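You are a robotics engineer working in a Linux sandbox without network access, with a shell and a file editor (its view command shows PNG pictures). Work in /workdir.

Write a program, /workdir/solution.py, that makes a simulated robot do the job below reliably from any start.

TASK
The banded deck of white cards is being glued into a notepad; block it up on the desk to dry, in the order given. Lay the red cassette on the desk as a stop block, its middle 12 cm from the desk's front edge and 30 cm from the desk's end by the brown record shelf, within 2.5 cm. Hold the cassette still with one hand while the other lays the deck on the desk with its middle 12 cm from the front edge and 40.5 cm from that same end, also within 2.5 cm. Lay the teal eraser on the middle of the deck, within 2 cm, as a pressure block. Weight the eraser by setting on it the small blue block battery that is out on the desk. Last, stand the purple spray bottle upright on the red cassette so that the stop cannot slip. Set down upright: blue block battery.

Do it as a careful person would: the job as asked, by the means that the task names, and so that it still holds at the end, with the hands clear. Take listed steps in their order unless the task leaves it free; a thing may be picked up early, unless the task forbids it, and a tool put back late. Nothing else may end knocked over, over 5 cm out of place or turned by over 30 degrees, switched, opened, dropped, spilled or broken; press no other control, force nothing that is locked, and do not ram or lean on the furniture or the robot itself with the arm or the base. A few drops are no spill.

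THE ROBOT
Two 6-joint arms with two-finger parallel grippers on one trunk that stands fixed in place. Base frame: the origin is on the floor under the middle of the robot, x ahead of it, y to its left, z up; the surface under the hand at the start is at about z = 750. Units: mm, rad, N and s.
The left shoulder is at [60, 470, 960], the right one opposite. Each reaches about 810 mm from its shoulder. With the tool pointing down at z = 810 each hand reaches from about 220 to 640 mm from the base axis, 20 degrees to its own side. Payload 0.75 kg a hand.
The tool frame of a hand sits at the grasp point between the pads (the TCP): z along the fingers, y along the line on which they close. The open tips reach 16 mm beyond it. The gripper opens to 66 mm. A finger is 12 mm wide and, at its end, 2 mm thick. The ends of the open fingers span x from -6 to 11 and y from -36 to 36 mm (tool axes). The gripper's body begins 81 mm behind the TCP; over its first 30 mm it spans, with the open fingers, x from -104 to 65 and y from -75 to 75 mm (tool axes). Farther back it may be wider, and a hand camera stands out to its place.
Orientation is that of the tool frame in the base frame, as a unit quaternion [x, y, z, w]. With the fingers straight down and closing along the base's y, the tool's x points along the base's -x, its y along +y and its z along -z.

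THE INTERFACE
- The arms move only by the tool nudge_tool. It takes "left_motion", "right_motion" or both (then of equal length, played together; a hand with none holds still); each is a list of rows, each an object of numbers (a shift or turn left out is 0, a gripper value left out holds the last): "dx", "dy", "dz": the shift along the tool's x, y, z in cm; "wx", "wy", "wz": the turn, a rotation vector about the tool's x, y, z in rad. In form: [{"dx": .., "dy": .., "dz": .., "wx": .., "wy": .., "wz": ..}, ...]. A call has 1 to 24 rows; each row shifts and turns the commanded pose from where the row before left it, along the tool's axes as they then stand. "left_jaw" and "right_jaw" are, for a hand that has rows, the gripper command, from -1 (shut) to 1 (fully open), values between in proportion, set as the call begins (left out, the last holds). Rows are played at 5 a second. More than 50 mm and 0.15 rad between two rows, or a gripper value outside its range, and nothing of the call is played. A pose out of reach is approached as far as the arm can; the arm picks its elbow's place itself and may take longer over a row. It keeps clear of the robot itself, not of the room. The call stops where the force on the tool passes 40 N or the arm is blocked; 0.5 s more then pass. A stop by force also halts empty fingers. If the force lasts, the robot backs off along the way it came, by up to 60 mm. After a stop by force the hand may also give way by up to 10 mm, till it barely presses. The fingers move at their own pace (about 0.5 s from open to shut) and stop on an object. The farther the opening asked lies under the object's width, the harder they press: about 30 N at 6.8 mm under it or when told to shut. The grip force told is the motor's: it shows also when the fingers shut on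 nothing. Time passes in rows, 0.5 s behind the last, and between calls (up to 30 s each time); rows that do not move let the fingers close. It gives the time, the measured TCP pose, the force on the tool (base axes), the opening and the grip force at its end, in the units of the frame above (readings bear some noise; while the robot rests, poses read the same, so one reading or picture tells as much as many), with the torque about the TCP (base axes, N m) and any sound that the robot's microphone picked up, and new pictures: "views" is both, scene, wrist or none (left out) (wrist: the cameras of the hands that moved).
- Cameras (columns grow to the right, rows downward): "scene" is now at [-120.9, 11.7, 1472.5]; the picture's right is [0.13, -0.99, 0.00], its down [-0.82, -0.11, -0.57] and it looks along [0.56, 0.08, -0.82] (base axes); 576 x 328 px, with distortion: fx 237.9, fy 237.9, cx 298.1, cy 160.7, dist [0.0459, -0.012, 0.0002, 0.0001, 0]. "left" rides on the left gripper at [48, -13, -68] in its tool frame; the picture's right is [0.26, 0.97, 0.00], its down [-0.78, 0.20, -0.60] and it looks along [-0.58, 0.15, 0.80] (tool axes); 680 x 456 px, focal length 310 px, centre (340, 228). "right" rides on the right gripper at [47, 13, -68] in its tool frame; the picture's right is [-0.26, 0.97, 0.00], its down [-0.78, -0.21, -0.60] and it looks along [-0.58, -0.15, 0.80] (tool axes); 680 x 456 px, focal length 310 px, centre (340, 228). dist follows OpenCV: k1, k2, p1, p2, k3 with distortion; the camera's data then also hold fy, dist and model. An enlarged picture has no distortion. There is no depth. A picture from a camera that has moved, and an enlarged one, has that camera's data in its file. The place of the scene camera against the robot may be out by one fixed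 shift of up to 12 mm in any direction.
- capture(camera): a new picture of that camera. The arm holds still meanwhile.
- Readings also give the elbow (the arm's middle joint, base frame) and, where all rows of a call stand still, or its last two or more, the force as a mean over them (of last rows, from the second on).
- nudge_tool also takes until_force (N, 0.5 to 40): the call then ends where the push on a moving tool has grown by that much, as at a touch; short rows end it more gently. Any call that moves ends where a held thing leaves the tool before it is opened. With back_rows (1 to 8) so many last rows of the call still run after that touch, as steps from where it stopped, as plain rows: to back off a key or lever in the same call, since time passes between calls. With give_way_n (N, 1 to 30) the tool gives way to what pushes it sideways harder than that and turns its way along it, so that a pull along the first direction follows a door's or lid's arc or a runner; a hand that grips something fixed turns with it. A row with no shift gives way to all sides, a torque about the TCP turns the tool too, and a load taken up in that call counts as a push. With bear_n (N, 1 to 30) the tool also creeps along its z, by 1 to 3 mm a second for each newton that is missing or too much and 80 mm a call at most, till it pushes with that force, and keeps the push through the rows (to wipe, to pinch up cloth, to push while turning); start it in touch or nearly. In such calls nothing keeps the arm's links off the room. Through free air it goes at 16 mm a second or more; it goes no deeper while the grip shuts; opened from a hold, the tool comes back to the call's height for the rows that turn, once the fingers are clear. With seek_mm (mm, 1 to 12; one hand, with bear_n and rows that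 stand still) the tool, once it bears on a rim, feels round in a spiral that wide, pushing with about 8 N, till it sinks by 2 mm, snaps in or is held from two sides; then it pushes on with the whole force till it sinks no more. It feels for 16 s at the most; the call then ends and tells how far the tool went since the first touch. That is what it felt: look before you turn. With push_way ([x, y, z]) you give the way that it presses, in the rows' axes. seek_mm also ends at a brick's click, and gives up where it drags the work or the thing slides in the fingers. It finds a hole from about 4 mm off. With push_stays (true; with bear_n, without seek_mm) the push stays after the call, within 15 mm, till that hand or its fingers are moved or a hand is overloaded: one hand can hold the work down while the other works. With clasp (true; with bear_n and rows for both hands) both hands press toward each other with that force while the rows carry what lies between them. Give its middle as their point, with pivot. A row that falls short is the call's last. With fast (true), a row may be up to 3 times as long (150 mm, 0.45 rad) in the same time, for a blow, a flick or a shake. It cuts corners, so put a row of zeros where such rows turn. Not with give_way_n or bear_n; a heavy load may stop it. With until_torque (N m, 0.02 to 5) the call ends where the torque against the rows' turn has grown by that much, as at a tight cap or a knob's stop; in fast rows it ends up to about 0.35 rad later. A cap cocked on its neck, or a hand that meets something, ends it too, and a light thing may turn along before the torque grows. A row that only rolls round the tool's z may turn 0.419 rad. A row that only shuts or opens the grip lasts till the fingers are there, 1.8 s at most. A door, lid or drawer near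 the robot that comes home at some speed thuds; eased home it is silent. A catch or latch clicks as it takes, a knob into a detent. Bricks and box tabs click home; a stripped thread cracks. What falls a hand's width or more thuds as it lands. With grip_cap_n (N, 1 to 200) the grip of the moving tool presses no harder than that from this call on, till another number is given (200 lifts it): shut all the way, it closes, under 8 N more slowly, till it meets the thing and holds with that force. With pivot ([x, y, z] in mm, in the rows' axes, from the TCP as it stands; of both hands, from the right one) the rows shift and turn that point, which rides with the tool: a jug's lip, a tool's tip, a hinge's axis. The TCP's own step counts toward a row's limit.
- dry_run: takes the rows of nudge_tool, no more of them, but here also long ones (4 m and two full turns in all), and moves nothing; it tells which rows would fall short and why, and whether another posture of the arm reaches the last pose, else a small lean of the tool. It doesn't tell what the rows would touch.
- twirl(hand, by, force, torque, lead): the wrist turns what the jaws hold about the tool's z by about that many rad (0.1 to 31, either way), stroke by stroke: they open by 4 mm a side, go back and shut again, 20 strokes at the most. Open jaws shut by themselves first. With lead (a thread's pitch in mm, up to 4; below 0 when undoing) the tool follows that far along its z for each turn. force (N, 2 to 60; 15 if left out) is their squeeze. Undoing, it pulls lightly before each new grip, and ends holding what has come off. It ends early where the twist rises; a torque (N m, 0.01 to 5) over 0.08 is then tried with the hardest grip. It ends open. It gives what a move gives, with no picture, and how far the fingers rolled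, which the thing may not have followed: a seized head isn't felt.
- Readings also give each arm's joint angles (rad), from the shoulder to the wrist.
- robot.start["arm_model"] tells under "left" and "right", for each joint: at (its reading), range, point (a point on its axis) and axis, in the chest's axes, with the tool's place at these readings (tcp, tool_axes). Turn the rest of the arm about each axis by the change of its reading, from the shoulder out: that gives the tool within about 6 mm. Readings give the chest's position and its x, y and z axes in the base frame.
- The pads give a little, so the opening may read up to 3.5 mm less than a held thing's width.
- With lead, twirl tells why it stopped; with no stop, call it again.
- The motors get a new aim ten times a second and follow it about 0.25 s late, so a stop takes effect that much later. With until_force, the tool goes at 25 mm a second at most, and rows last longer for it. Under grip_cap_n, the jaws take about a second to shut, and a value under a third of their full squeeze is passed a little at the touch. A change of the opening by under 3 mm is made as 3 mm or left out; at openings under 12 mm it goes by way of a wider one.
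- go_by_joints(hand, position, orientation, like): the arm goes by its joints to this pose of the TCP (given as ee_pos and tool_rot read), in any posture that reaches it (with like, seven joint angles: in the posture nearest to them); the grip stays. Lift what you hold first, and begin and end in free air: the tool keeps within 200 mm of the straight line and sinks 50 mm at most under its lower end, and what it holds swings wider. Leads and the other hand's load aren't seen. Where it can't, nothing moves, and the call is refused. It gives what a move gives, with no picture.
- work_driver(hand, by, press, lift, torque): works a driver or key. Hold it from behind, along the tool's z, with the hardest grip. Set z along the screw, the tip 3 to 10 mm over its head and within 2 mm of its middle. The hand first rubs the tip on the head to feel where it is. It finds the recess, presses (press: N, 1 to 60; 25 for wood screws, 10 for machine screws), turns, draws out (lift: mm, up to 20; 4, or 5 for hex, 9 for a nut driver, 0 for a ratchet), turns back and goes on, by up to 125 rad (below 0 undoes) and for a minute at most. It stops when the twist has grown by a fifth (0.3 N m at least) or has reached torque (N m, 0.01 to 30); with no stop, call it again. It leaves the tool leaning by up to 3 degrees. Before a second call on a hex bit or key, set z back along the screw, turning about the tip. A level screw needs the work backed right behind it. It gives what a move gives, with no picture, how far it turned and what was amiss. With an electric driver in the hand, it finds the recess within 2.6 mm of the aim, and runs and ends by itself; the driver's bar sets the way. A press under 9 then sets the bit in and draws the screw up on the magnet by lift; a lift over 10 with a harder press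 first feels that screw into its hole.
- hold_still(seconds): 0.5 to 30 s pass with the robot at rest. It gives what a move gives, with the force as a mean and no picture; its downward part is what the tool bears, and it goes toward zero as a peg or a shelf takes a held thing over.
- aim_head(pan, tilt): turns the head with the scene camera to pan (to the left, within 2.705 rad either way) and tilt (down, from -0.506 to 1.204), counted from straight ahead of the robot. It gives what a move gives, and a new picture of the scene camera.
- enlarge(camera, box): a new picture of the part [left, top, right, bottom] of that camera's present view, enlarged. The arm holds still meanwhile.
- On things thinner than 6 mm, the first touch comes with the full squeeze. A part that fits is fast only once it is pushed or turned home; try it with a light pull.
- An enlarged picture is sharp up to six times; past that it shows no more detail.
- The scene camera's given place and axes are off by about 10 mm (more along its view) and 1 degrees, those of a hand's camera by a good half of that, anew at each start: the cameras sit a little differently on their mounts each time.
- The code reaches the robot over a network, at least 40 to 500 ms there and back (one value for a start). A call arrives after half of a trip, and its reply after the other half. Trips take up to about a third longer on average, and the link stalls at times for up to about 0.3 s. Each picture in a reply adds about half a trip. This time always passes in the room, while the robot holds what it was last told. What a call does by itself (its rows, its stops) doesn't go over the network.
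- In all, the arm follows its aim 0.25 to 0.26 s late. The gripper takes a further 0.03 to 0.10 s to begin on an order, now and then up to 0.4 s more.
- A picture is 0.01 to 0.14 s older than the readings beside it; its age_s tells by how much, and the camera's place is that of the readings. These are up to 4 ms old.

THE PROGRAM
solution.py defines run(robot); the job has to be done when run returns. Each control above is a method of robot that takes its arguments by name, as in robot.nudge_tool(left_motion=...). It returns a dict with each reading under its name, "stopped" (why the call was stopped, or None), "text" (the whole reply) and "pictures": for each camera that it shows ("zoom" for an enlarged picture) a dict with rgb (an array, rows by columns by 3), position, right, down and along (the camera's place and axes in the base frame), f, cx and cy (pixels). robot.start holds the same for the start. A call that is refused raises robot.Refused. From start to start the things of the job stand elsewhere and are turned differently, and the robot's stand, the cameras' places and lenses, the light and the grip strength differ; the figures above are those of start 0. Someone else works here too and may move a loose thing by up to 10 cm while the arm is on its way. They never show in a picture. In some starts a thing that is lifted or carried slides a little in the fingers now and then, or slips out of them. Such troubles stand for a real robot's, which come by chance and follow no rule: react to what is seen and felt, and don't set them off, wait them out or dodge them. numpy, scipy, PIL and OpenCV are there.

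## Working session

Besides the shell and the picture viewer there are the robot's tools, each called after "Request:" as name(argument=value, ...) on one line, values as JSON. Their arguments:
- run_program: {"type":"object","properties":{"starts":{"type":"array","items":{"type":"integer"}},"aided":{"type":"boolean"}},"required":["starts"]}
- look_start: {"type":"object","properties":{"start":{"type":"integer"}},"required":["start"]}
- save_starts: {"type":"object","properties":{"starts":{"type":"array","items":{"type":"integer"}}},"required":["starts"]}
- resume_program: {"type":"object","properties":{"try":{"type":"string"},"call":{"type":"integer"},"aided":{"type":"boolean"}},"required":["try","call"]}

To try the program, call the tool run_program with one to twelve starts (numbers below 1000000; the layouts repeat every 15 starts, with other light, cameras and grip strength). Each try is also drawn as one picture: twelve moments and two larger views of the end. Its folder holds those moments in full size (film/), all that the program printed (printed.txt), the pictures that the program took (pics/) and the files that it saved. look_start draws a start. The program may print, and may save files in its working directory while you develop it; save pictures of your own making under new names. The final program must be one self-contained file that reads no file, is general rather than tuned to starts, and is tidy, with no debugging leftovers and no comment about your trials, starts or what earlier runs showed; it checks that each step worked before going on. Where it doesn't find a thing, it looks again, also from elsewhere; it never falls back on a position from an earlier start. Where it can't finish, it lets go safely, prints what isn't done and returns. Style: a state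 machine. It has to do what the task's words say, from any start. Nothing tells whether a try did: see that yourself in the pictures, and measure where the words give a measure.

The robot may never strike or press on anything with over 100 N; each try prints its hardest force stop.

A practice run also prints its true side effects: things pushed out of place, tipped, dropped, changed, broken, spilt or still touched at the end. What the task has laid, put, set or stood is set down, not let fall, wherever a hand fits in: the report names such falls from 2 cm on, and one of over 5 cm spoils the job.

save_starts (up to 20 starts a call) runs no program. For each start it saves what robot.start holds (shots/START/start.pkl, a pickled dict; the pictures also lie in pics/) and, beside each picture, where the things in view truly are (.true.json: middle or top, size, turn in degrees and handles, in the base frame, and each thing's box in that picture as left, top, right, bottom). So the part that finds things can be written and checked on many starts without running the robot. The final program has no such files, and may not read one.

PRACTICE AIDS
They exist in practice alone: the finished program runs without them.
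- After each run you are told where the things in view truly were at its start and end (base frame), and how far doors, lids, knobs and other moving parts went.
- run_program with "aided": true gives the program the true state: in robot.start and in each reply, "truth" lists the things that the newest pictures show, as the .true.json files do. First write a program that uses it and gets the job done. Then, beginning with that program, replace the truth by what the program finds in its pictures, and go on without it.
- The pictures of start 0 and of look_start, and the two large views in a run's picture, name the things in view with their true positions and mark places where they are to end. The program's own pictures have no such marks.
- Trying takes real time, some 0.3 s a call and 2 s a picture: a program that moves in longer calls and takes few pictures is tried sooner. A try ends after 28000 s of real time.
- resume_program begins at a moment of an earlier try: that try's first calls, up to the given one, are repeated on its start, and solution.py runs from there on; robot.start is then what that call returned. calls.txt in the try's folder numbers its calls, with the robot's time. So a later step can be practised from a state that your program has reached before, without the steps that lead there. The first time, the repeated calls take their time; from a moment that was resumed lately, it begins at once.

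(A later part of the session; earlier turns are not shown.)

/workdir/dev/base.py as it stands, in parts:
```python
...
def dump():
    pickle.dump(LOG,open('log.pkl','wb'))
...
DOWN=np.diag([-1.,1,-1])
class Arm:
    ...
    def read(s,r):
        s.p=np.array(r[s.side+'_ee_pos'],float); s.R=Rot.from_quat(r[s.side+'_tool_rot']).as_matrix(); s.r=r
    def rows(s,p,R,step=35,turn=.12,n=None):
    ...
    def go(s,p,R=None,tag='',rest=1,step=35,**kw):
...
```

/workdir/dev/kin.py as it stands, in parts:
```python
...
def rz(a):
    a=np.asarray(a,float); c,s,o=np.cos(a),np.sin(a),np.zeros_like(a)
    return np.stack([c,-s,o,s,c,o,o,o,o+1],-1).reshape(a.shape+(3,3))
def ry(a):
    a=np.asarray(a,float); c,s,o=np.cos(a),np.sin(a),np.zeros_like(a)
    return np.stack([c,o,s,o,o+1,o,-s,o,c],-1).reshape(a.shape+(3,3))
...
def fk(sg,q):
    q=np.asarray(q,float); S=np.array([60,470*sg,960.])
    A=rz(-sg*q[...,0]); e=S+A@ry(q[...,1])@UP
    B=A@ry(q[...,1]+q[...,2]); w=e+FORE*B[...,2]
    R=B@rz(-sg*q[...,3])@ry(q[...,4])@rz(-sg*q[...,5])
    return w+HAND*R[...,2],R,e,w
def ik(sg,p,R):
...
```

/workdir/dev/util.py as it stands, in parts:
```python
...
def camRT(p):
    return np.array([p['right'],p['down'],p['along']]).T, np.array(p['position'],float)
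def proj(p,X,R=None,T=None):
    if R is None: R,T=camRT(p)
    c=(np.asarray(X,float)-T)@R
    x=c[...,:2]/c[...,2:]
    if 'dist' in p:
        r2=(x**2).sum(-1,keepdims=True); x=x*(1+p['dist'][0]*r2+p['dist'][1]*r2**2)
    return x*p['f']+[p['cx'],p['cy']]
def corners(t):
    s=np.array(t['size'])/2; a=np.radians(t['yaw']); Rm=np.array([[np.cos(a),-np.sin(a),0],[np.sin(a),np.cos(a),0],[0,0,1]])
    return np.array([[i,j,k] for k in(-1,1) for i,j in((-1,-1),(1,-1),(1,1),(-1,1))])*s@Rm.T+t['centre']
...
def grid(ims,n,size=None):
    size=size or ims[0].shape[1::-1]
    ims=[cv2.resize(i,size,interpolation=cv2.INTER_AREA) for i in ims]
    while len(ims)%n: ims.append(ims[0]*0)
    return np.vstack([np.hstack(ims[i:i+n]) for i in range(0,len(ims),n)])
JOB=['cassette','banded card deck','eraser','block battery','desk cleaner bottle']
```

```bash
cd /workdir; cat > /tmp/a.py <<'E'
import sys,glob; sys.path.insert(0,'dev')
from util import *
ims={n:[] for n in JOB}
for s in (3,13,1,4):
  L=pickle.load(open(f'runs/004_start{s}/log.pkl','rb'))
  c={n:[] for n in JOB}
  for tag,r in L:
    if tag.startswith('v '):
        n=tag[2:]; p=list(r['pictures'].values())[0]; T={t['name']:t for t in r['truth']}
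        if n not in T: continue
        uv=proj(p,corners(T[n])); m=uv.mean(0); h=np.ptp(uv,axis=0).max()*.65
        M=np.array([[110/h,0,110-m[0]*110/h],[0,110/h,110-m[1]*110/h]])
        c[n].append((-h,cv2.warpAffine(p['rgb'][:,:,::-1],M,(220,220),flags=cv2.INTER_CUBIC)))
  for n in JOB:
    c[n].sort(key=lambda a:a[0]); ims[n]+=[c[n][0][1],c[n][2][1]]
cv2.imwrite('view/w.png',grid(sum(ims.values(),[]),8))
E
rm view/w.png; python3 /tmp/a.py
```

```text
(no output)
```

View /workdir/view/w.png

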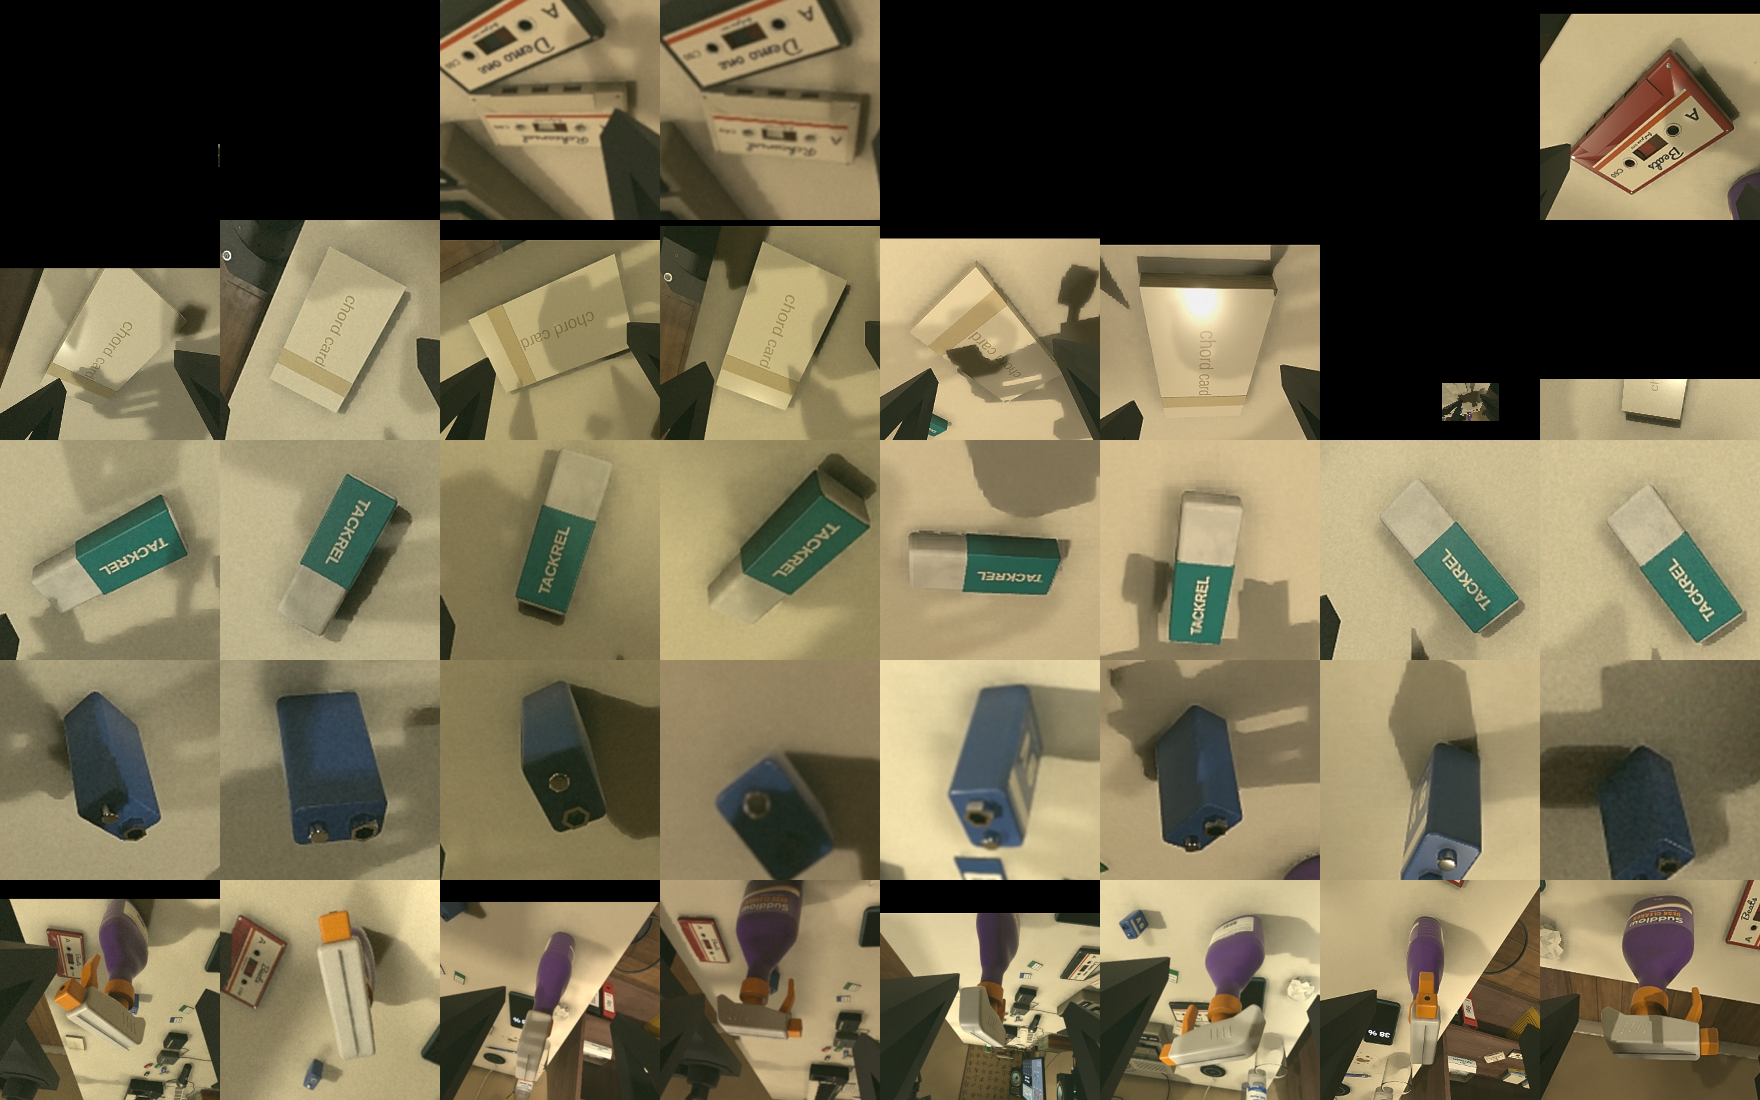

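```bash
cd /workdir; cat > dev/ba.py <<'E'
import sys; sys.path.insert(0,'dev')
from util import *; from kin import *
from scipy.sparse import coo_matrix
from scipy.sparse.linalg import spsolve
import scipy.sparse as sp
np.set_printoptions(suppress=True,linewidth=200)
s=int(sys.argv[1]); L=pickle.load(open(f'runs/004_start{s}/log.pkl','rb'))
V=[]
for tag,r in L:
    if tag.startswith('v ') or tag in('start','zoom'):
        for c,p in r['pictures'].items():
            if c!='scene': V.append(dict(c=c,p=p,r=r,tag=tag))
sift=cv2.SIFT_create(contrastThreshold=.012)
mask={}
for c in('left','right'):
    m=np.percentile([v['p']['rgb'].max(2) for v in V if v['c']==c],88,axis=0)<75
    mask[c]=(cv2.dilate(m.astype(np.uint8),np.ones((9,9)))==0).astype(np.uint8)
for v in V:
    g=cv2.cvtColor(v['p']['rgb'],cv2.COLOR_RGB2GRAY)
    k,d=sift.detectAndCompute(g,mask.get(v['c']))
    d=np.sqrt(d/d.sum(1,keepdims=True)); v['uv']=np.array([a.pt for a in k])-.25; v['d']=d
    v['x']=(v['uv']+.5-[v['p']['cx'],v['p']['cy']])/v['p']['f']; v['R'],v['T']=camRT(v['p'])
    u,_,w=np.linalg.svd(v['R']); v['R']=u@w; v['R0'],v['T0']=v['R'].copy(),v['T'].copy()
def rays(v,i): d=np.c_[v['x'][i],np.ones(len(i))]@v['R'].T; return d/np.linalg.norm(d,axis=1,keepdims=True)
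M=[]
for a in range(len(V)):
  for b in range(a):
    S=V[a]['d']@V[b]['d'].T; j=S.argmax(1); i=np.arange(len(j)); b1=S[i,j]; mut=S.argmax(0)[j]==i; S[i,j]=0
    ok=mut&(np.sqrt(np.maximum(2-2*b1,0))<.8*np.sqrt(2-2*S.max(1))); M.append((a,b,i[ok],j[ok]))
def tri(a,b,i,j):
    da,db=rays(V[a],i),rays(V[b],j); w=V[b]['T']-V[a]['T']; c=(da*db).sum(1); den=1-c*c+1e-9
    ta=(da@w-c*(db@w))/den; tb=(c*(da@w)-db@w)/den
    A=V[a]['T']+da*ta[:,None]; B=V[b]['T']+db*tb[:,None]
    return (A+B)/2,np.linalg.norm(A-B,axis=1)/np.maximum(np.minimum(ta,tb),1),np.minimum(ta,tb)
def skew(v):
    o=np.zeros(len(v)); return np.stack([o,-v[:,2],v[:,1],v[:,2],o,-v[:,0],-v[:,1],v[:,0],o],1).reshape(-1,3,3)
def plane(v,i):
    d=rays(v,i); return v['T']+d*((765-v['T'][2])/np.minimum(d[:,2],-.05))[:,None]
for stage,(gate,scale) in enumerate(((None,8),(.04,3),(.015,1),(.008,.7))):
    I=[];X=[]
    for a,b,i,j in M:
        if len(i)<4: continue
        if gate is None:
            A,B=plane(V[a],i),plane(V[b],j); P=(A+B)/2; dist=np.linalg.norm(P-V[a]['T'],axis=1); ok=(np.linalg.norm(A-B,axis=1)<25+.15*dist)&(dist<700)
            if ok.sum()<8: continue
            H,inl=cv2.findHomography(V[a]['uv'][i[ok]],V[b]['uv'][j[ok]],cv2.RANSAC,5)
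            if inl is None or inl.sum()<8: continue
            ok[ok]=inl.ravel()>0
        else:
            P,e,t=tri(a,b,i,j); ok=(e<gate)&(t>40)&(t<1300)&(P[:,2]>700)
            if ok.sum()<5: continue
        for u,w,p in zip(i[ok],j[ok],P[ok]): I.append((a,u,b,w)); X.append(p)
    par={}
    def find(k):
        while par.setdefault(k,k)!=k: k=par[k]
        return k
    if stage>=2:
        for a,u,b,w in I: par[find((a,u))]=find((b,w))
        G={}
        for (a,u,b,w),p in zip(I,X): g=G.setdefault(find((a,u)),[set(),[]]); g[0]|={(a,u),(b,w)}; g[1].append(p)
        G=[(g[0],np.median(g[1],0)) for g in G.values()]
    else: G=[({(a,u),(b,w)},p) for (a,u,b,w),p in zip(I,X)]
    X=np.array([g[1] for g in G]); O=np.array([(a,u,k) for k,g in enumerate(G) for a,u in g[0]])
    x=np.array([V[a]['x'][u] for a,u,k in O]); f=np.array([v['p']['f'] for v in V])[O[:,0]]; n=len(V); X0=X.copy()
    for it in range(15):
        R=np.array([v['R'] for v in V])[O[:,0]]; T=np.array([v['T'] for v in V])[O[:,0]]; D=X[O[:,2]]-T
        c=np.einsum('nji,nj->ni',R,D); c[:,2]=np.maximum(c[:,2],20); r=(c[:,:2]/c[:,2:]-x)*f[:,None]
        Jp=np.zeros((len(O),2,3)); Jp[:,0,0]=Jp[:,1,1]=1; Jp[:,:,2]=-c[:,:2]/c[:,2:]; Jp*=(f/c[:,2])[:,None,None]
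        JX=Jp@R.transpose(0,2,1); Jc=np.concatenate([JX@skew(D),-JX],2)
        w=1/(1+(r**2).sum(1)/scale**2)/scale**2
        Hc=np.zeros((n,6,6)); np.add.at(Hc,O[:,0],Jc.transpose(0,2,1)@Jc*w[:,None,None]); gc=np.zeros((n,6)); np.add.at(gc,O[:,0],np.einsum('nij,ni->nj',Jc,r)*w[:,None])
        pr=np.r_[[1/.06**2]*3,[1/12.**2]*3]; Hc+=np.diag(pr); gc+=pr*np.array([np.r_[Rot.from_matrix(v['R']@v['R0'].T).as_rotvec(),v['T']-v['T0']] for v in V])
        px=np.array([1e-5,1e-5,1/40**2 if stage==0 else 1e-5]); Hx=np.zeros((len(X),3,3))+np.diag(px); np.add.at(Hx,O[:,2],JX.transpose(0,2,1)@JX*w[:,None,None]); gx=(X-X0)*px; np.add.at(gx,O[:,2],np.einsum('nij,ni->nj',JX,r)*w[:,None])
        W=Jc.transpose(0,2,1)@JX*w[:,None,None]
        W=coo_matrix((W.ravel(),((O[:,0,None,None]*6+np.arange(6)[:,None]+0*np.arange(3)).ravel(),(O[:,2,None,None]*3+0*np.arange(6)[:,None]+np.arange(3)).ravel())),shape=(6*n,3*len(X))).tocsr()
        Hi=sp.bsr_matrix((np.linalg.inv(Hx),np.arange(len(X)),np.arange(len(X)+1))).tocsr()
        S=sp.block_diag(list(Hc)).toarray()-(W@Hi@W.T).toarray(); dc=-np.linalg.solve(S,gc.ravel()-W@(Hi@gx.ravel())); X=X-(Hi@(gx.ravel()+W.T@dc)).reshape(-1,3)
        for v,d in zip(V,dc.reshape(-1,6)): v['R']=Rot.from_rotvec(d[:3]).as_matrix()@v['R']; v['T']=v['T']+d[3:]
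    e=np.linalg.norm(r,axis=1); print(stage,len(X),len(O),np.median(e))
cnt=np.bincount(O[e<1.5,0],minlength=n); print(cnt)
for v,k in zip(V,cnt): v['n']=k; del v['d']
pickle.dump(V,open(f'dev/ba{s}.pkl','wb'))
E
for s in 3 13 1 4; do python3 dev/ba.py $s; done
```

```text
0 5687 11374 0.48786487493646324
1 8312 16624 0.20816455881705706
2 2252 7154 0.3100043692277966
3 2154 6828 0.26364984072272385
[ 39 171 168 260 165 342 232 131 189  78 230 274 114 313 136 381 206 302 266 306 387 108 181  68  31 105  94  32  58 127  32 138  86 182  27 110  46  70  40  12   0  45  33]
0 9845 19690 0.39036624039603524
1 15278 30556 0.20799932705808913
2 2800 10492 0.3412970017442496
3 2744 10122 0.2862400202016212
[147 138 136 399 403 171 410  68 592 388  60 509 157 558 486 148 582  61 314 343 182 444 204  71  42  99 171  37  74 254  68  90 139  96  84 113  21 283 128  70  30 105  74]
0 6240 12480 0.3451499816963574
1 9778 19556 0.2004049283198878
2 2201 7453 0.3245085376523266
3 2119 7097 0.26766150638346287
[109 157 138 141  97 363 202 331 211 147 221 106 197 200 191 305  85 196 224 163 121  81 335   0 170 142  88 105  29 147  78 115  93 179 128 160  64 205  38  66  97  92 157]
0 2891 5782 0.7106012506159775
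1 4148 8296 0.33505322555996186
2 1210 3609 0.3178475037939936
3 1082 3248 0.23389040976773173
[ 99  68 191 126 124  54 102  34  50 128  62 108  24  83 117 147  64  46  81  48 123 149  84  49  12  63  10  60  62  87  31   0  68  96   0   0  40  45   0   0  80 166  15]
```

```bash
cd /workdir; cat > /tmp/a.py <<'E'
import sys; sys.path.insert(0,'dev')
from util import *; from kin import *
from scipy.optimize import least_squares
np.set_printoptions(suppress=True,linewidth=200)
rv=lambda w:Rot.from_rotvec(w).as_matrix()
for s in (3,13,1,4):
  V=[v for v in pickle.load(open(f'dev/ba{s}.pkl','rb')) if v['c']!='zoom' and v['n']>50]
  for v in V:
    c=v['c']; v['sg']=1 if c=='left' else -1; v['q']=np.delete(v['r'][c+'_joint angles'],2); v['P']=np.array(v['r'][c+'_ee_pos']); v['Rt']=Rot.from_quat(v['r'][c+'_tool_rot']).as_matrix()
    v['mR']=v['Rt'].T@v['R0']; v['mT']=v['Rt'].T@(v['T0']-v['P'])
  for model in ('mount','mount+off','mount+off+grav','mount+rottcp','mount+base','all'):
    def res(x,full=False):
        G=rv(x[:3]); o=[]
        for v in V:
            a=x[7:7+27] if v['sg']>0 else x[34:]; q=v['q']; p0,R0,e,w=fk(v['sg'],q); S=np.array([60,470*v['sg'],960])
            dq=np.zeros(6)
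            if 'off' in model or model=='all': dq+=a[6:12]
            if 'grav' in model or model=='all':
                u=rz(-v['sg']*q[0])[:,0]; com=p0-100*R0[:,2]
                dq[1]+=a[12]*((com-S)@u)/500; dq[2]+=a[13]*((com-e)@u)/300; 
                ax=rz(-v['sg']*q[0])@ry(q[1]+q[2])@rz(-v['sg']*q[3])[:,1]; dq[4]+=a[14]*np.cross(com-w,[0,0,-1])@ax/100
                dq[3]+=a[21]*np.cross(com-w,[0,0,-1])@(w-e)/300/100
            p,R,_,_=fk(v['sg'],q+dq); p=p-p0+v['P']; R=R@R0.T@v['Rt']
            if 'rottcp' in model or model=='all': R=rv(a[15:18])@R
            if 'base' in model or model=='all': p=rv(a[18:21])@(p-S)+S+a[22:25]*200; R=rv(a[18:21])@R
            Rc=R@rv(a[:3])@v['mR']; Tc=p+R@(v['mT']+a[3:6]*200)
            o.append(np.r_[np.degrees(Rot.from_matrix(G@v['R']@Rc.T).as_rotvec())*3,(1+x[6])*G@(v['T']-[400,0,950])+[400,0,950]+x[3:6]*200-Tc])
        o=np.array(o)
        return o if full else np.r_[o.ravel(),x*15]
    x=least_squares(res,np.zeros(7+54),loss='soft_l1').x; o=res(x,True)
    print(s,len(V),f'{model:15s} rot deg',(np.abs(o[:,:3]).mean(0)/3).round(2),'pos',np.abs(o[:,3:]).mean(0).round(1))
    if model in('mount+off+grav',):
        for a in (x[7:34],x[34:]): print('      mount',np.degrees(a[:3]).round(1),(a[3:6]*200).round(1),'off',np.degrees(a[6:12]).round(1),'grav',np.degrees(a[[12,13,21,14]]).round(1))
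E
python3 /tmp/a.py
```

```text
3 31 mount           rot deg [1.03 1.13 0.71] pos [1.1 1.1 1.6]
3 31 mount+off       rot deg [0.11 0.14 0.05] pos [0.5 0.5 0.5]
3 31 mount+off+grav  rot deg [0.1  0.13 0.06] pos [0.5 0.5 0.5]
      mount [-0.1  0.3  0.7] [-17.2   0.7  13.3] off [-1.2 -0.3 -0.   3.5 -0.3 -0.9] grav [-0.3  0.2  0.5 -0.1]
      mount [-0.2 -0.1  2.4] [ 1.2 -0.2 -3.4] off [ 0.2 -0.1 -0.7 -0.7 -0.1  1.9] grav [-0.3  1.   0.5  0.6]
3 31 mount+rottcp    rot deg [0.34 0.25 0.59] pos [1.1 1.1 1.3]
3 31 mount+base      rot deg [0.67 0.68 0.64] pos [1.3 1.9 2. ]
3 31 all             rot deg [0.08 0.09 0.05] pos [0.3 0.4 0.4]
13 38 mount           rot deg [1.17 1.78 0.85] pos [0.9 1.6 1.1]
13 38 mount+off       rot deg [0.09 0.07 0.07] pos [0.6 0.5 0.3]
13 38 mount+off+grav  rot deg [0.1  0.08 0.05] pos [0.5 0.5 0.3]
      mount [ 1.1 -0.   0.3] [ 5.1  1.7 -0.1] off [-2.4 -0.5  0.5  6.5  0.8  0.1] grav [ 0.1 -0.6  0.6  0.2]
      mount [ 0.1  0.1 -1.4] [-1.  -8.1 -5.1] off [-0.1 -0.6  0.3  0.1 -1.1 -1.7] grav [ 0.   0.6  0.1 -0.4]
13 38 mount+rottcp    rot deg [0.35 0.44 0.58] pos [0.8 1.5 2.1]
13 38 mount+base      rot deg [0.95 1.13 0.72] pos [0.8 1.2 2.1]
13 38 all             rot deg [0.07 0.05 0.05] pos [0.3 0.4 0.3]
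1 39 mount           rot deg [1.39 1.32 0.54] pos [1.2 1.9 1.6]
1 39 mount+off       rot deg [0.11 0.19 0.08] pos [0.6 0.6 0.6]
1 39 mount+off+grav  rot deg [0.11 0.2  0.08] pos [0.5 0.6 0.5]
      mount [-0.3 -0.1  1.4] [-8.1 -5.2 13. ] off [-1.8 -0.1  0.9  5.6 -0.9 -0.8] grav [-0.2 -0.5 -0.1  0.5]
      mount [ 0.   0.2 -2. ] [ 7.2  2.8 -7.9] off [-0.2  0.8 -0.5 -0.  -0.9 -2. ] grav [-0.5  1.  -0.2 -0.1]
1 39 mount+rottcp    rot deg [0.3  0.48 0.65] pos [1.6 1.8 1.5]
1 39 mount+base      rot deg [0.82 0.87 0.58] pos [1.3 1.8 2.5]
1 39 all             rot deg [0.11 0.18 0.08] pos [0.4 0.5 0.4]
4 25 mount           rot deg [1.27 1.88 0.84] pos [1.8 1.3 1.9]
4 25 mount+off       rot deg [0.14 0.13 0.06] pos [0.7 0.5 0.6]
4 25 mount+off+grav  rot deg [0.1  0.12 0.07] pos [0.7 0.5 0.6]
      mount [-0.4  0.6  1.9] [ 2.5 -2.3  9.1] off [ 0.8  0.2  0.3 -3.1  2.1 -1.5] grav [-0.1 -0.4 -0.2 -0. ]
      mount [0.9 0.2 1.1] [-1.1  2.   0.8] off [ 0.9  1.  -2.9 -2.9  3.3  1.6] grav [0.2 1.1 0.7 0.7]
4 25 mount+rottcp    rot deg [0.25 0.5  0.61] pos [2.6 2.  1.5]
4 25 mount+base      rot deg [0.73 0.85 0.64] pos [1.3 2.5 2.3]
4 25 all             rot deg [0.11 0.13 0.08] pos [0.7 0.4 0.5]
```

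```bash
cd /workdir
cat > /tmp/a.py <<'E'
import sys; sys.path.insert(0,'dev')
from util import *
ims=[]
for s in (3,13):
  V=pickle.load(open(f'dev/ba{s}.pkl','rb'))
  for c in('left','right'):
    A=np.array([v['p']['rgb'] for v in V if v['c']==c]); m=np.percentile(A,80,axis=0)[60:330,110:560,::-1]
    ims.append(cv2.resize((255*(m/255)**.5).astype(np.uint8),None,fx=1.8,fy=1.8,interpolation=cv2.INTER_CUBIC))
cv2.imwrite('view/w.png',grid(ims,2))
v=V[-1]; 
for c in('left','right'):
    v=[v for v in V if v['c']==c][0]; R=Rot.from_quat(v['r'][c+'_tool_rot']).as_matrix()
    Ms=[(Rot.from_quat(v['r'][c+'_tool_rot']).as_matrix().T@v['R0'],Rot.from_quat(v['r'][c+'_tool_rot']).as_matrix().T@(v['T0']-v['r'][c+'_ee_pos'])) for v in V if v['c']==c]
    print(c,np.mean([m[0] for m in Ms],0).round(4).tolist(),np.mean([m[1] for m in Ms],0).round(2),np.std([m[1] for m in Ms],0).round(2))
E
rm view/w.png; python3 /tmp/a.py
```

```text
left [[0.2552, -0.7768, -0.5758], [0.9669, 0.2046, 0.1526], [-0.0007, -0.5956, 0.8032]] [ 46.45 -11.95 -67.49] [0.46 0.56 0.27]
right [[-0.2568, -0.7755, -0.5767], [0.9665, -0.2067, -0.1525], [-0.0009, -0.5965, 0.8026]] [ 47.14  12.69 -69.17] [0.58 0.35 0.2 ]
```

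View /workdir/view/w.png

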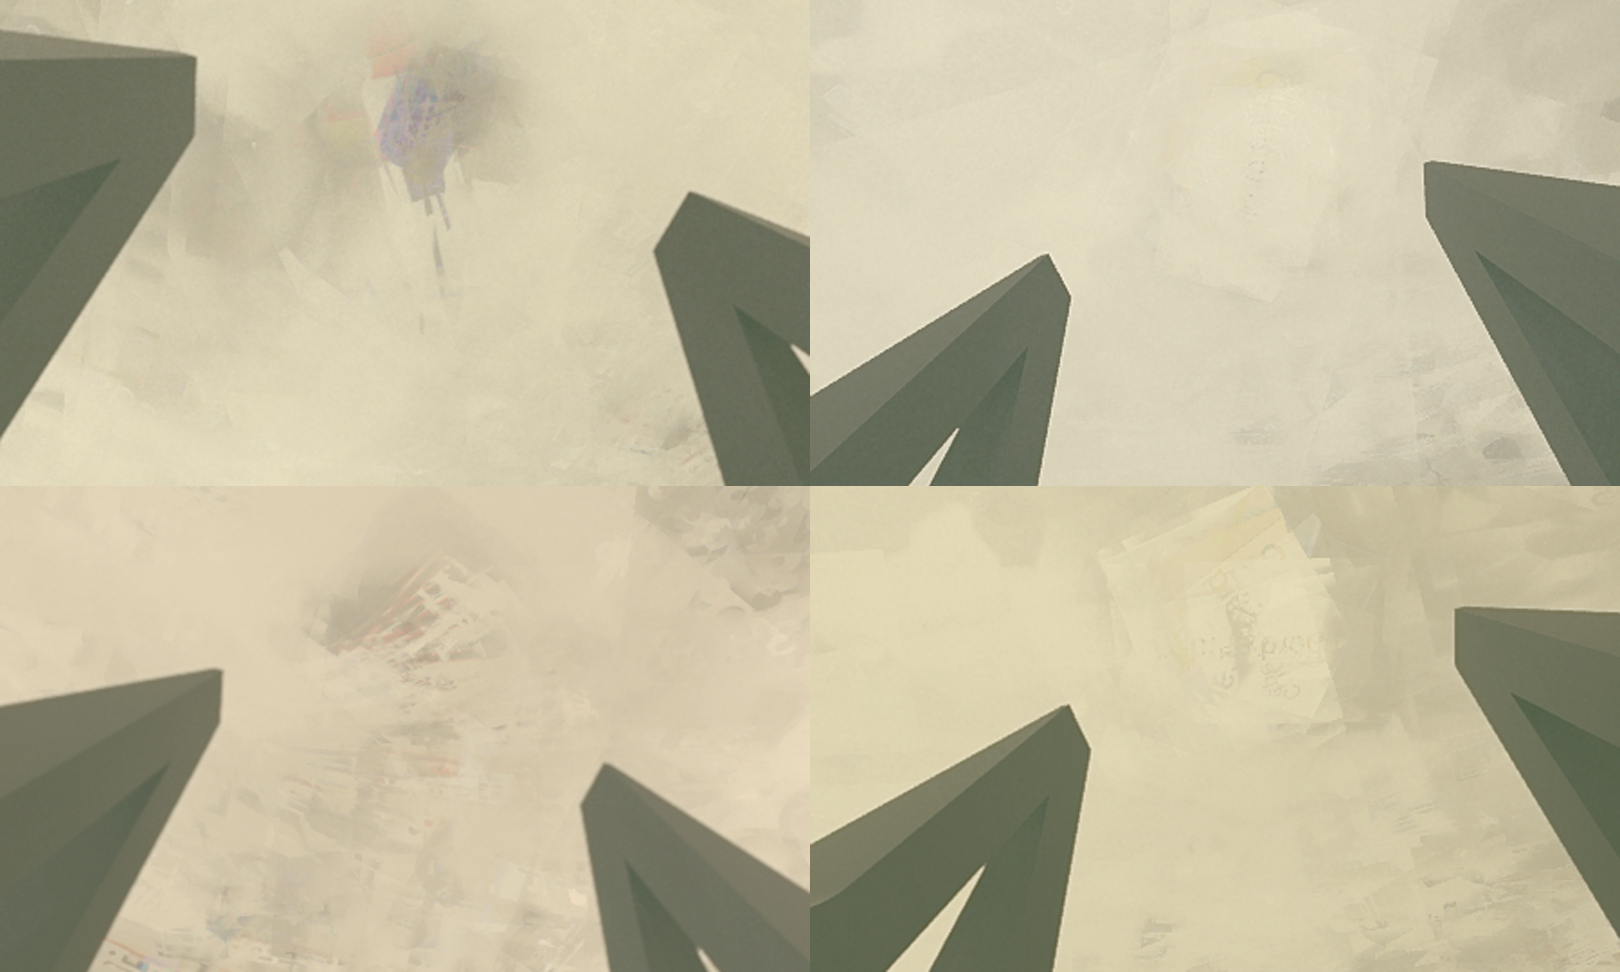

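```bash
cd /workdir; cat > /tmp/a.py <<'E'
import sys; sys.path.insert(0,'dev')
from util import *; from kin import *
from scipy.optimize import least_squares
from skimage import measure
E
python3 -c "import skimage" ; python3 -c "import matplotlib"; cat > dev/fing.py <<'E'
import sys; sys.path.insert(0,'dev')
from util import *; from kin import *
from scipy.optimize import least_squares
from scipy.ndimage import map_coordinates
np.set_printoptions(suppress=True,linewidth=200)
rv=lambda w:Rot.from_rotvec(w).as_matrix()
def lines(m):
    out=[]
    n,lab=cv2.connectedComponents((m<85).astype(np.uint8))
    for sgn in(-1,1):
        side=lab[300:,:120] if sgn<0 else lab[300:,-120:]; k=np.bincount(side[side>0]).argmax()
        ys,xs=np.nonzero(lab==k); P=np.c_[xs,ys].astype(float)
        i=np.argmax(-sgn*P[:,0]*.75-P[:,1]*.66); tip=P[i]
        cs=max(cv2.findContours((lab==k).astype(np.uint8),cv2.RETR_EXTERNAL,cv2.CHAIN_APPROX_NONE)[0],key=len)[:,0].astype(float)
        i=np.argmin(np.linalg.norm(cs-tip,axis=1)); cs=np.roll(cs,130-i,0)[:261]
        ap=cv2.approxPolyDP(cs.astype(np.float32)[:,None],2.5,False)[:,0]
        if ap[0,1]>ap[-1,1]: ap=ap[::-1]
        assert len(ap)==4,ap
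        E=[]
        for a,b in zip(ap,ap[1:]):
            L=np.linalg.norm(b-a); d=(b-a)/L; nn=np.array([-d[1],d[0]]); t=np.linspace(5,L-5,12); o=np.arange(-5,5.01,.25)
            G=a+t[:,None,None]*d+o[None,:,None]*nn; v=map_coordinates(m,[G[...,1],G[...,0]],order=1,mode='nearest'); g=np.abs(np.diff(v,axis=1))**2
            E.append(a+t[:,None]*d+((g*(o[1:]+o[:-1])/2).sum(1)/g.sum(1))[:,None]*nn+.5)
        out.append(E)
    return out
D=[]
for s in (3,13,1,4):
  VV=pickle.load(open(f'dev/ba{s}.pkl','rb')); V=[v for v in VV if v['c']!='zoom' and v['n']>50]
  for v in V:
    c=v['c']; v['sg']=1 if c=='left' else -1; v['q']=np.delete(v['r'][c+'_joint angles'],2); v['P']=np.array(v['r'][c+'_ee_pos']); v['Rt']=Rot.from_quat(v['r'][c+'_tool_rot']).as_matrix()
  nom={}
  for sg in(1,-1):
    nom[sg]=(Rot.from_matrix([v['Rt'].T@v['R0'] for v in V if v['sg']==sg]).mean().as_matrix(),np.mean([v['Rt'].T@(v['T0']-v['P']) for v in V if v['sg']==sg],0))
  for src in('ee','joints','pic'):
    def res(x,full=False):
        G=rv(x[:3]); o=[]
        for v in V:
            a=x[7:22] if v['sg']>0 else x[22:]; q=v['q']; p0,R0,e,w=fk(v['sg'],q); S=np.array([60,470*v['sg'],960]); mR,mT=nom[v['sg']]
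            dq=a[6:12].copy(); u=rz(-v['sg']*q[0])[:,0]; com=p0-100*R0[:,2]
            dq[1]+=a[12]*((com-S)@u)/500; dq[2]+=a[13]*((com-e)@u)/300
            if src=='ee': P,Rt=v['P'],v['Rt']
            elif src=='joints': P,Rt=p0,R0
            else: Rt=v['R0']@mR.T; P=v['T0']-Rt@mT
            p,R,_,_=fk(v['sg'],q+dq); p=p-p0+P; R=R@R0.T@Rt
            Rc=R@rv(a[:3])@mR; Tc=p+R@(mT+a[3:6]*200)
            o.append(np.r_[np.degrees(Rot.from_matrix(G@v['R']@Rc.T).as_rotvec())*3,(1+x[6])*G@(v['T']-[400,0,950])+[400,0,950]+x[3:6]*200-Tc])
        o=np.array(o)
        return o if full else np.r_[o.ravel(),x*10,x[[9,24]]*50]
    x=least_squares(res,np.zeros(7+30),loss='soft_l1').x; o=res(x,True)
    print(s,src,(np.abs(o[:,:3]).mean(0)/3).round(2),'pos',np.abs(o[:,3:]).mean(0).round(2))
  for sg,c,a in((1,'left',x[7:22]),(-1,'right',x[22:])):
    m=np.percentile([v['p']['rgb'].astype(float).mean(2) for v in VV if v['c']==c],80,axis=0)
    D.append((rv(a[:3])@nom[sg][0],nom[sg][1]+a[3:6]*200,lines(m),nom[sg]))
pickle.dump(D,open('dev/fing.pkl','wb'))
E
python3 dev/fing.py; cat > /tmp/a.py <<'E'
import sys; sys.path.insert(0,'dev')
from util import *; from kin import *
from scipy.optimize import least_squares
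np.set_printoptions(suppress=True,linewidth=200)
rv=lambda w:Rot.from_rotvec(w).as_matrix()
D=pickle.load(open('dev/fing.pkl','rb'))
def res(x,full=False):
    xa,xb,z,h,th,sa,so,sb,si=x[:9]; o=[]
    for k,(R,T,E,nom) in enumerate(D):
        d=x[9+6*k:15+6*k]; R=rz(d[2])@rv([d[0],d[1],0])@R; T=rz(d[2])@(T+d[3:])
        for sgn,EE in zip((-1,1),E):
            S=[([xa,h+th,z],[xa+30*sa,h+th+30*so,z-30]),([xa,h,z],[xb,h,z]),([xb,h,z],[xb-30*sb,h+30*si,z-30])]
            for seg,pts in zip(S,EE):
                c=(np.array(seg)*[1,sgn,1]-T)@R; uv=c[:,:2]/c[:,2:]*310.1+[340,228]; t=uv[1]-uv[0]; n=np.array([-t[1],t[0]])/np.linalg.norm(t)
                o.append((pts-uv[0])@n)
    if full: return np.array(o)
    return np.r_[np.ravel(o)/.3/3,(x[9:].reshape(-1,6)/[.003,.003,.03,1,1,1]).ravel(),x[9:].reshape(-1,6)[:,2].mean()*0]
x=least_squares(res,np.r_[6,-6,16,33,2,.25,.3,.25,.03,np.zeros(48)]).x
print(x[:9].round(3)); d=x[9:].reshape(-1,6); print(np.c_[np.degrees(d[:,:3]),d[:,3:]].round(2)); print(np.abs(res(x,True)).mean(1).reshape(8,6).round(2))
for k,(R,T,E,nom) in enumerate(D): print(np.degrees(Rot.from_matrix(rz(d[k,2])@R@nom[0].T).as_rotvec()).round(1),((rz(d[k,2])@T-nom[1])@nom[0]).round(1),nom[1].round(1))
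E
python3 /tmp/a.py
```

```text
3 ee [0.12 0.16 0.06] pos [0.51 0.47 0.47]
3 joints [0.11 0.14 0.06] pos [0.5  0.55 0.6 ]
3 pic [0.11 0.14 0.05] pos [0.45 0.51 0.45]
13 ee [0.1  0.07 0.08] pos [0.53 0.52 0.36]
13 joints [0.1  0.08 0.08] pos [0.53 0.5  0.37]
13 pic [0.09 0.07 0.06] pos [0.57 0.49 0.33]
1 ee [0.12 0.24 0.09] pos [0.57 0.59 0.48]
1 joints [0.12 0.22 0.1 ] pos [0.53 0.6  0.53]
1 pic [0.11 0.22 0.08] pos [0.53 0.58 0.49]
4 ee [0.14 0.13 0.06] pos [0.7  0.47 0.62]
4 joints [0.15 0.14 0.08] pos [0.72 0.49 0.6 ]
4 pic [0.13 0.12 0.06] pos [0.71 0.49 0.59]Traceback (most recent call last):
  File "<string>", line 1, in <module>
    import skimage
ModuleNotFoundError: No module named 'skimage'
Traceback (most recent call last):
  File "<string>", line 1, in <module>
    import matplotlib
ModuleNotFoundError: No module named 'matplotlib'
Traceback (most recent call last):
  File "/workdir/dev/fing.py", line 53, in <module>
    D.append((rv(a[:3])@nom[sg][0],nom[sg][1]+a[3:6]*200,lines(m),nom[sg]))
                                                         ~~~~~^^^
  File "/workdir/dev/fing.py", line 18, in lines
    assert len(ap)==4,ap
           ^^^^^^^^^^
AssertionError: [[105. 195.]
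 [227. 168.]
 [235. 169.]
 [234. 200.]
 [186. 299.]]
Traceback (most recent call last):
  File "/tmp/a.py", line 6, in <module>
    D=pickle.load(open('dev/fing.pkl','rb'))
                  ~~~~^^^^^^^^^^^^^^^^^^^^^
FileNotFoundError: [Errno 2] No such file or directory: 'dev/fing.pkl'
```

```bash
cd /workdir; sed -i 's/,2.5,False)\[:,0\]/,2.5,False)[:,0]\n        while len(ap)>4: ap=np.delete(ap,1+np.argmin(np.linalg.norm(np.diff(ap,axis=0),axis=1)[1:-1]),0)\n        ap=ap.copy()/; s/t=np.linspace(5,L-5,12)/t=np.linspace(7,L-7,12)/; s/for src in(.ee.,.joints.,.pic.)/for src in("pic",)/' dev/fing.py; python3 dev/fing.py; python3 /tmp/a.py
```

```text
3 pic [0.11 0.14 0.05] pos [0.45 0.51 0.45]
13 pic [0.09 0.07 0.06] pos [0.57 0.49 0.33]
1 pic [0.11 0.22 0.08] pos [0.53 0.58 0.49]
4 pic [0.13 0.12 0.06] pos [0.71 0.49 0.59]
[ 8.179 -1.54  14.73  32.691  2.426  0.206  0.426  0.351  0.096]
[[-0.06 -0.04 -0.38 -0.63  0.38 -1.3 ]
 [-0.    0.02 -0.09  1.49  0.13  1.84]
 [ 0.03  0.08  0.08  1.34 -1.19  0.64]
 [ 0.09  0.01 -0.    0.22  0.07  1.51]
 [ 0.01 -0.01 -0.21  0.18 -1.67 -1.42]
 [-0.05  0.04  0.09  0.09 -0.31  0.07]
 [-0.05 -0.03  0.76 -0.81  0.88 -0.94]
 [-0.11 -0.06  0.4  -1.86  0.1  -0.4 ]]
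[[0.13 0.18 0.15 0.12 0.05 0.08]
 [0.14 0.11 0.13 0.19 0.12 0.1 ]
 [0.08 0.13 0.17 0.2  0.17 0.28]
 [0.14 0.07 0.14 0.16 0.09 0.16]
 [0.06 0.09 0.07 0.12 0.07 0.12]
 [0.09 0.09 0.11 0.15 0.15 0.18]
 [0.25 1.62 0.55 0.16 0.08 0.08]
 [0.18 0.15 0.18 0.17 0.15 0.17]]
[-0.1  0.3 -0.3] [-4.3  5.4 21. ] [ 48.1 -13.1 -67.8]
[-0.2  0.1  0. ] [-2.7  0.7 -3.5] [ 47.4  12.5 -69.2]
[ 1.1 -0.1  0.1] [ 2.8 -3.5 -2.5] [ 46.4 -12.  -67.5]
[ 0.1  0.1 -0.1] [-6.6  5.1 -2.2] [ 47.   12.6 -69.2]
[-0.4 -0.1 -0.1] [-8.2 -2.1 14.3] [ 47.7 -11.9 -67.7]
[ 0.   0.2 -0. ] [  2.8  -1.4 -10.8] [ 47.4  13.  -69.2]
[-0.4  0.6  0.9] [-2.6 -7.8  5.6] [ 47.8 -13.2 -67.9]
[0.8 0.3 0.5] [1.5 0.7 0.3] [ 47.7  12.5 -68.8]
```

```bash
cd /workdir
cat dev/kin.py dev/base.py > solution.py; cat >> solution.py <<'E'
def run(robot):
    import sys; sys.stdout=open('dbg.txt','w'); np.set_printoptions(suppress=True,linewidth=200)
    A=Arm(robot,'right'); sg=-1
    A.go([400,-330,900],DOWN); A.go([400,-330,800],DOWN,rest=3)
    def q(r): return np.delete(r['right_joint angles'],2)
    qc=ik(sg,A.cp,A.cR); q0=qc.copy()
    def step(dq,rest=1):
        nonlocal qc
        qc=qc+dq; p,R,_,_=fk(sg,qc)
        r=robot.nudge_tool(right_motion=A.rows(p,R)+[{}]*rest); A.read(r)
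        print('%.1f'%r['t'],'cmd',((qc-q0)*1000).round(0),'lag',((qc-q(r))*1000).round(0),r['right_ft_force'])
    for k in range(3):
        r=robot.hold_still(seconds=2); print('hold',((qc-q(r))*1000).round(0))
    for s,n in((1,4),(-1,10),(1,10)):
        for k in range(n): step(np.ones(6)*.004*s)
        for k in range(2):
            r=robot.hold_still(seconds=3); print('hold',((qc-q(r))*1000).round(0))
    for s in(-1,1):
        step(np.ones(6)*.04*s,0)
        for k in range(3): step(np.zeros(6),0)
    A.go([400,-330,790],DOWN,rest=3)
    for k in range(12): A.go(A.cp-[0,0,4],None,'down')
    A.go([400,-330,790],DOWN,rest=3)
    r=robot.nudge_tool(right_motion=[{}]*10,bear_n=6,push_stays=True); print(r['text'][:900])
    r=robot.hold_still(seconds=3); print(r['right_ee_pos'],r['right_ft_force'])
    r=robot.nudge_tool(right_motion=[{'dz':-3}]+[{}]*3); print(r['right_ee_pos'],r['right_ft_force'])
    r=robot.nudge_tool(right_motion=[{'dz':.5}]*10,until_force=5); print(r['right_ee_pos'],r['right_ft_force'],r['stopped'])
    r=robot.nudge_tool(right_motion=[{'dz':-3}]+[{}]*3); print(r['right_ee_pos'],r['right_ft_force'])
    sys.stdout.close(); sys.stdout=sys.__stdout__
E
```

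```text
(no output)
```

Request:
run_program(starts=[13], aided=true)

```text
start 13: the program ran to its end; ended at 92 s after 62 calls; force stops 1, the hardest at 42 N; side effects: none; picture: runs/005_start13/film.png
truly, at the start (base frame, mm): cassette middle [277.0, 150.0, 755.0], turned -90.0 degrees; desk front top [345.0, -700.0, 750.0], turned -90.0 degrees; banded card deck middle [258.0, -129.0, 755.0], turned -90.0 degrees; eraser middle [418.0, -121.0, 756.0], turned -90.0 degrees; block battery middle [395.0, 64.0, 774.0], turned 44.0 degrees; desk cleaner bottle middle [422.0, 246.0, 862.0], turned -175.0 degrees; memory card middle [556.0, -9.0, 751.0], turned -80.0 degrees; card reader middle [585.0, -100.0, 763.0], turned -90.0 degrees; memory card middle [566.0, 38.0, 751.0], turned -105.0 degrees; mobile phone middle [620.0, 200.0, 754.0], turned -84.0 degrees; usb dock middle [600.0, -220.0, 764.0], turned -90.0 degrees; reader cord middle [633.0, -167.0, 754.0]; usb stick middle [555.0, -334.0, 754.0], turned -20.0 degrees; usb stick middle [597.0, -320.0, 754.0], turned -12.0 degrees; cassette middle [670.0, 70.0, 755.0], turned -82.0 degrees
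truly, at the end (base frame, mm): cassette middle [277.0, 150.0, 755.0], turned -90.0 degrees; desk front top [345.0, -700.0, 750.0], turned -90.0 degrees; banded card deck middle [258.0, -129.0, 755.0], turned -90.0 degrees; eraser middle [418.0, -121.0, 756.0], turned -90.0 degrees; block battery middle [395.0, 64.0, 774.0], turned 44.0 degrees; desk cleaner bottle middle [422.0, 246.0, 862.0], turned -175.0 degrees; usb stick middle [555.0, -334.0, 754.0], turned -20.0 degrees; usb stick middle [597.0, -320.0, 754.0], turned -12.0 degrees; microphone receiver middle [569.0, -430.0, 754.0], turned -5.0 degrees; usb dock middle [600.0, -220.0, 764.0], turned -90.0 degrees; usb stick middle [628.0, -355.0, 754.0], turned 10.0 degrees; usb stick middle [645.0, -401.0, 754.0], turned -28.0 degrees; pitch wheel middle [555.0, -565.0, 790.0], turned to -0.0 degrees (shut -40.0, open 40.0); card reader middle [585.0, -100.0, 763.0], turned -90.0 degrees; modulation wheel middle [556.0, -595.0, 790.0], turned to -0.0 degrees (shut 0.0, open 80.0); volume slider middle [555.0, -627.0, 813.0], slid to 22.0 (shut 0.0, open 44.0)
truly, parts that move: pitch wheel turns from -40 (shut) to 40 (open) degrees: -0 at the start, -0 to -0 on the way, -0 at the end; modulation wheel turns from 0 (shut) to 80 (open) degrees: -0 at the start, -0 to -0 on the way, -0 at the end; volume slider slides from 0 (shut) to 44 (open) mm: 22 at the start, 22 to 22 on the way, 22 at the end
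```

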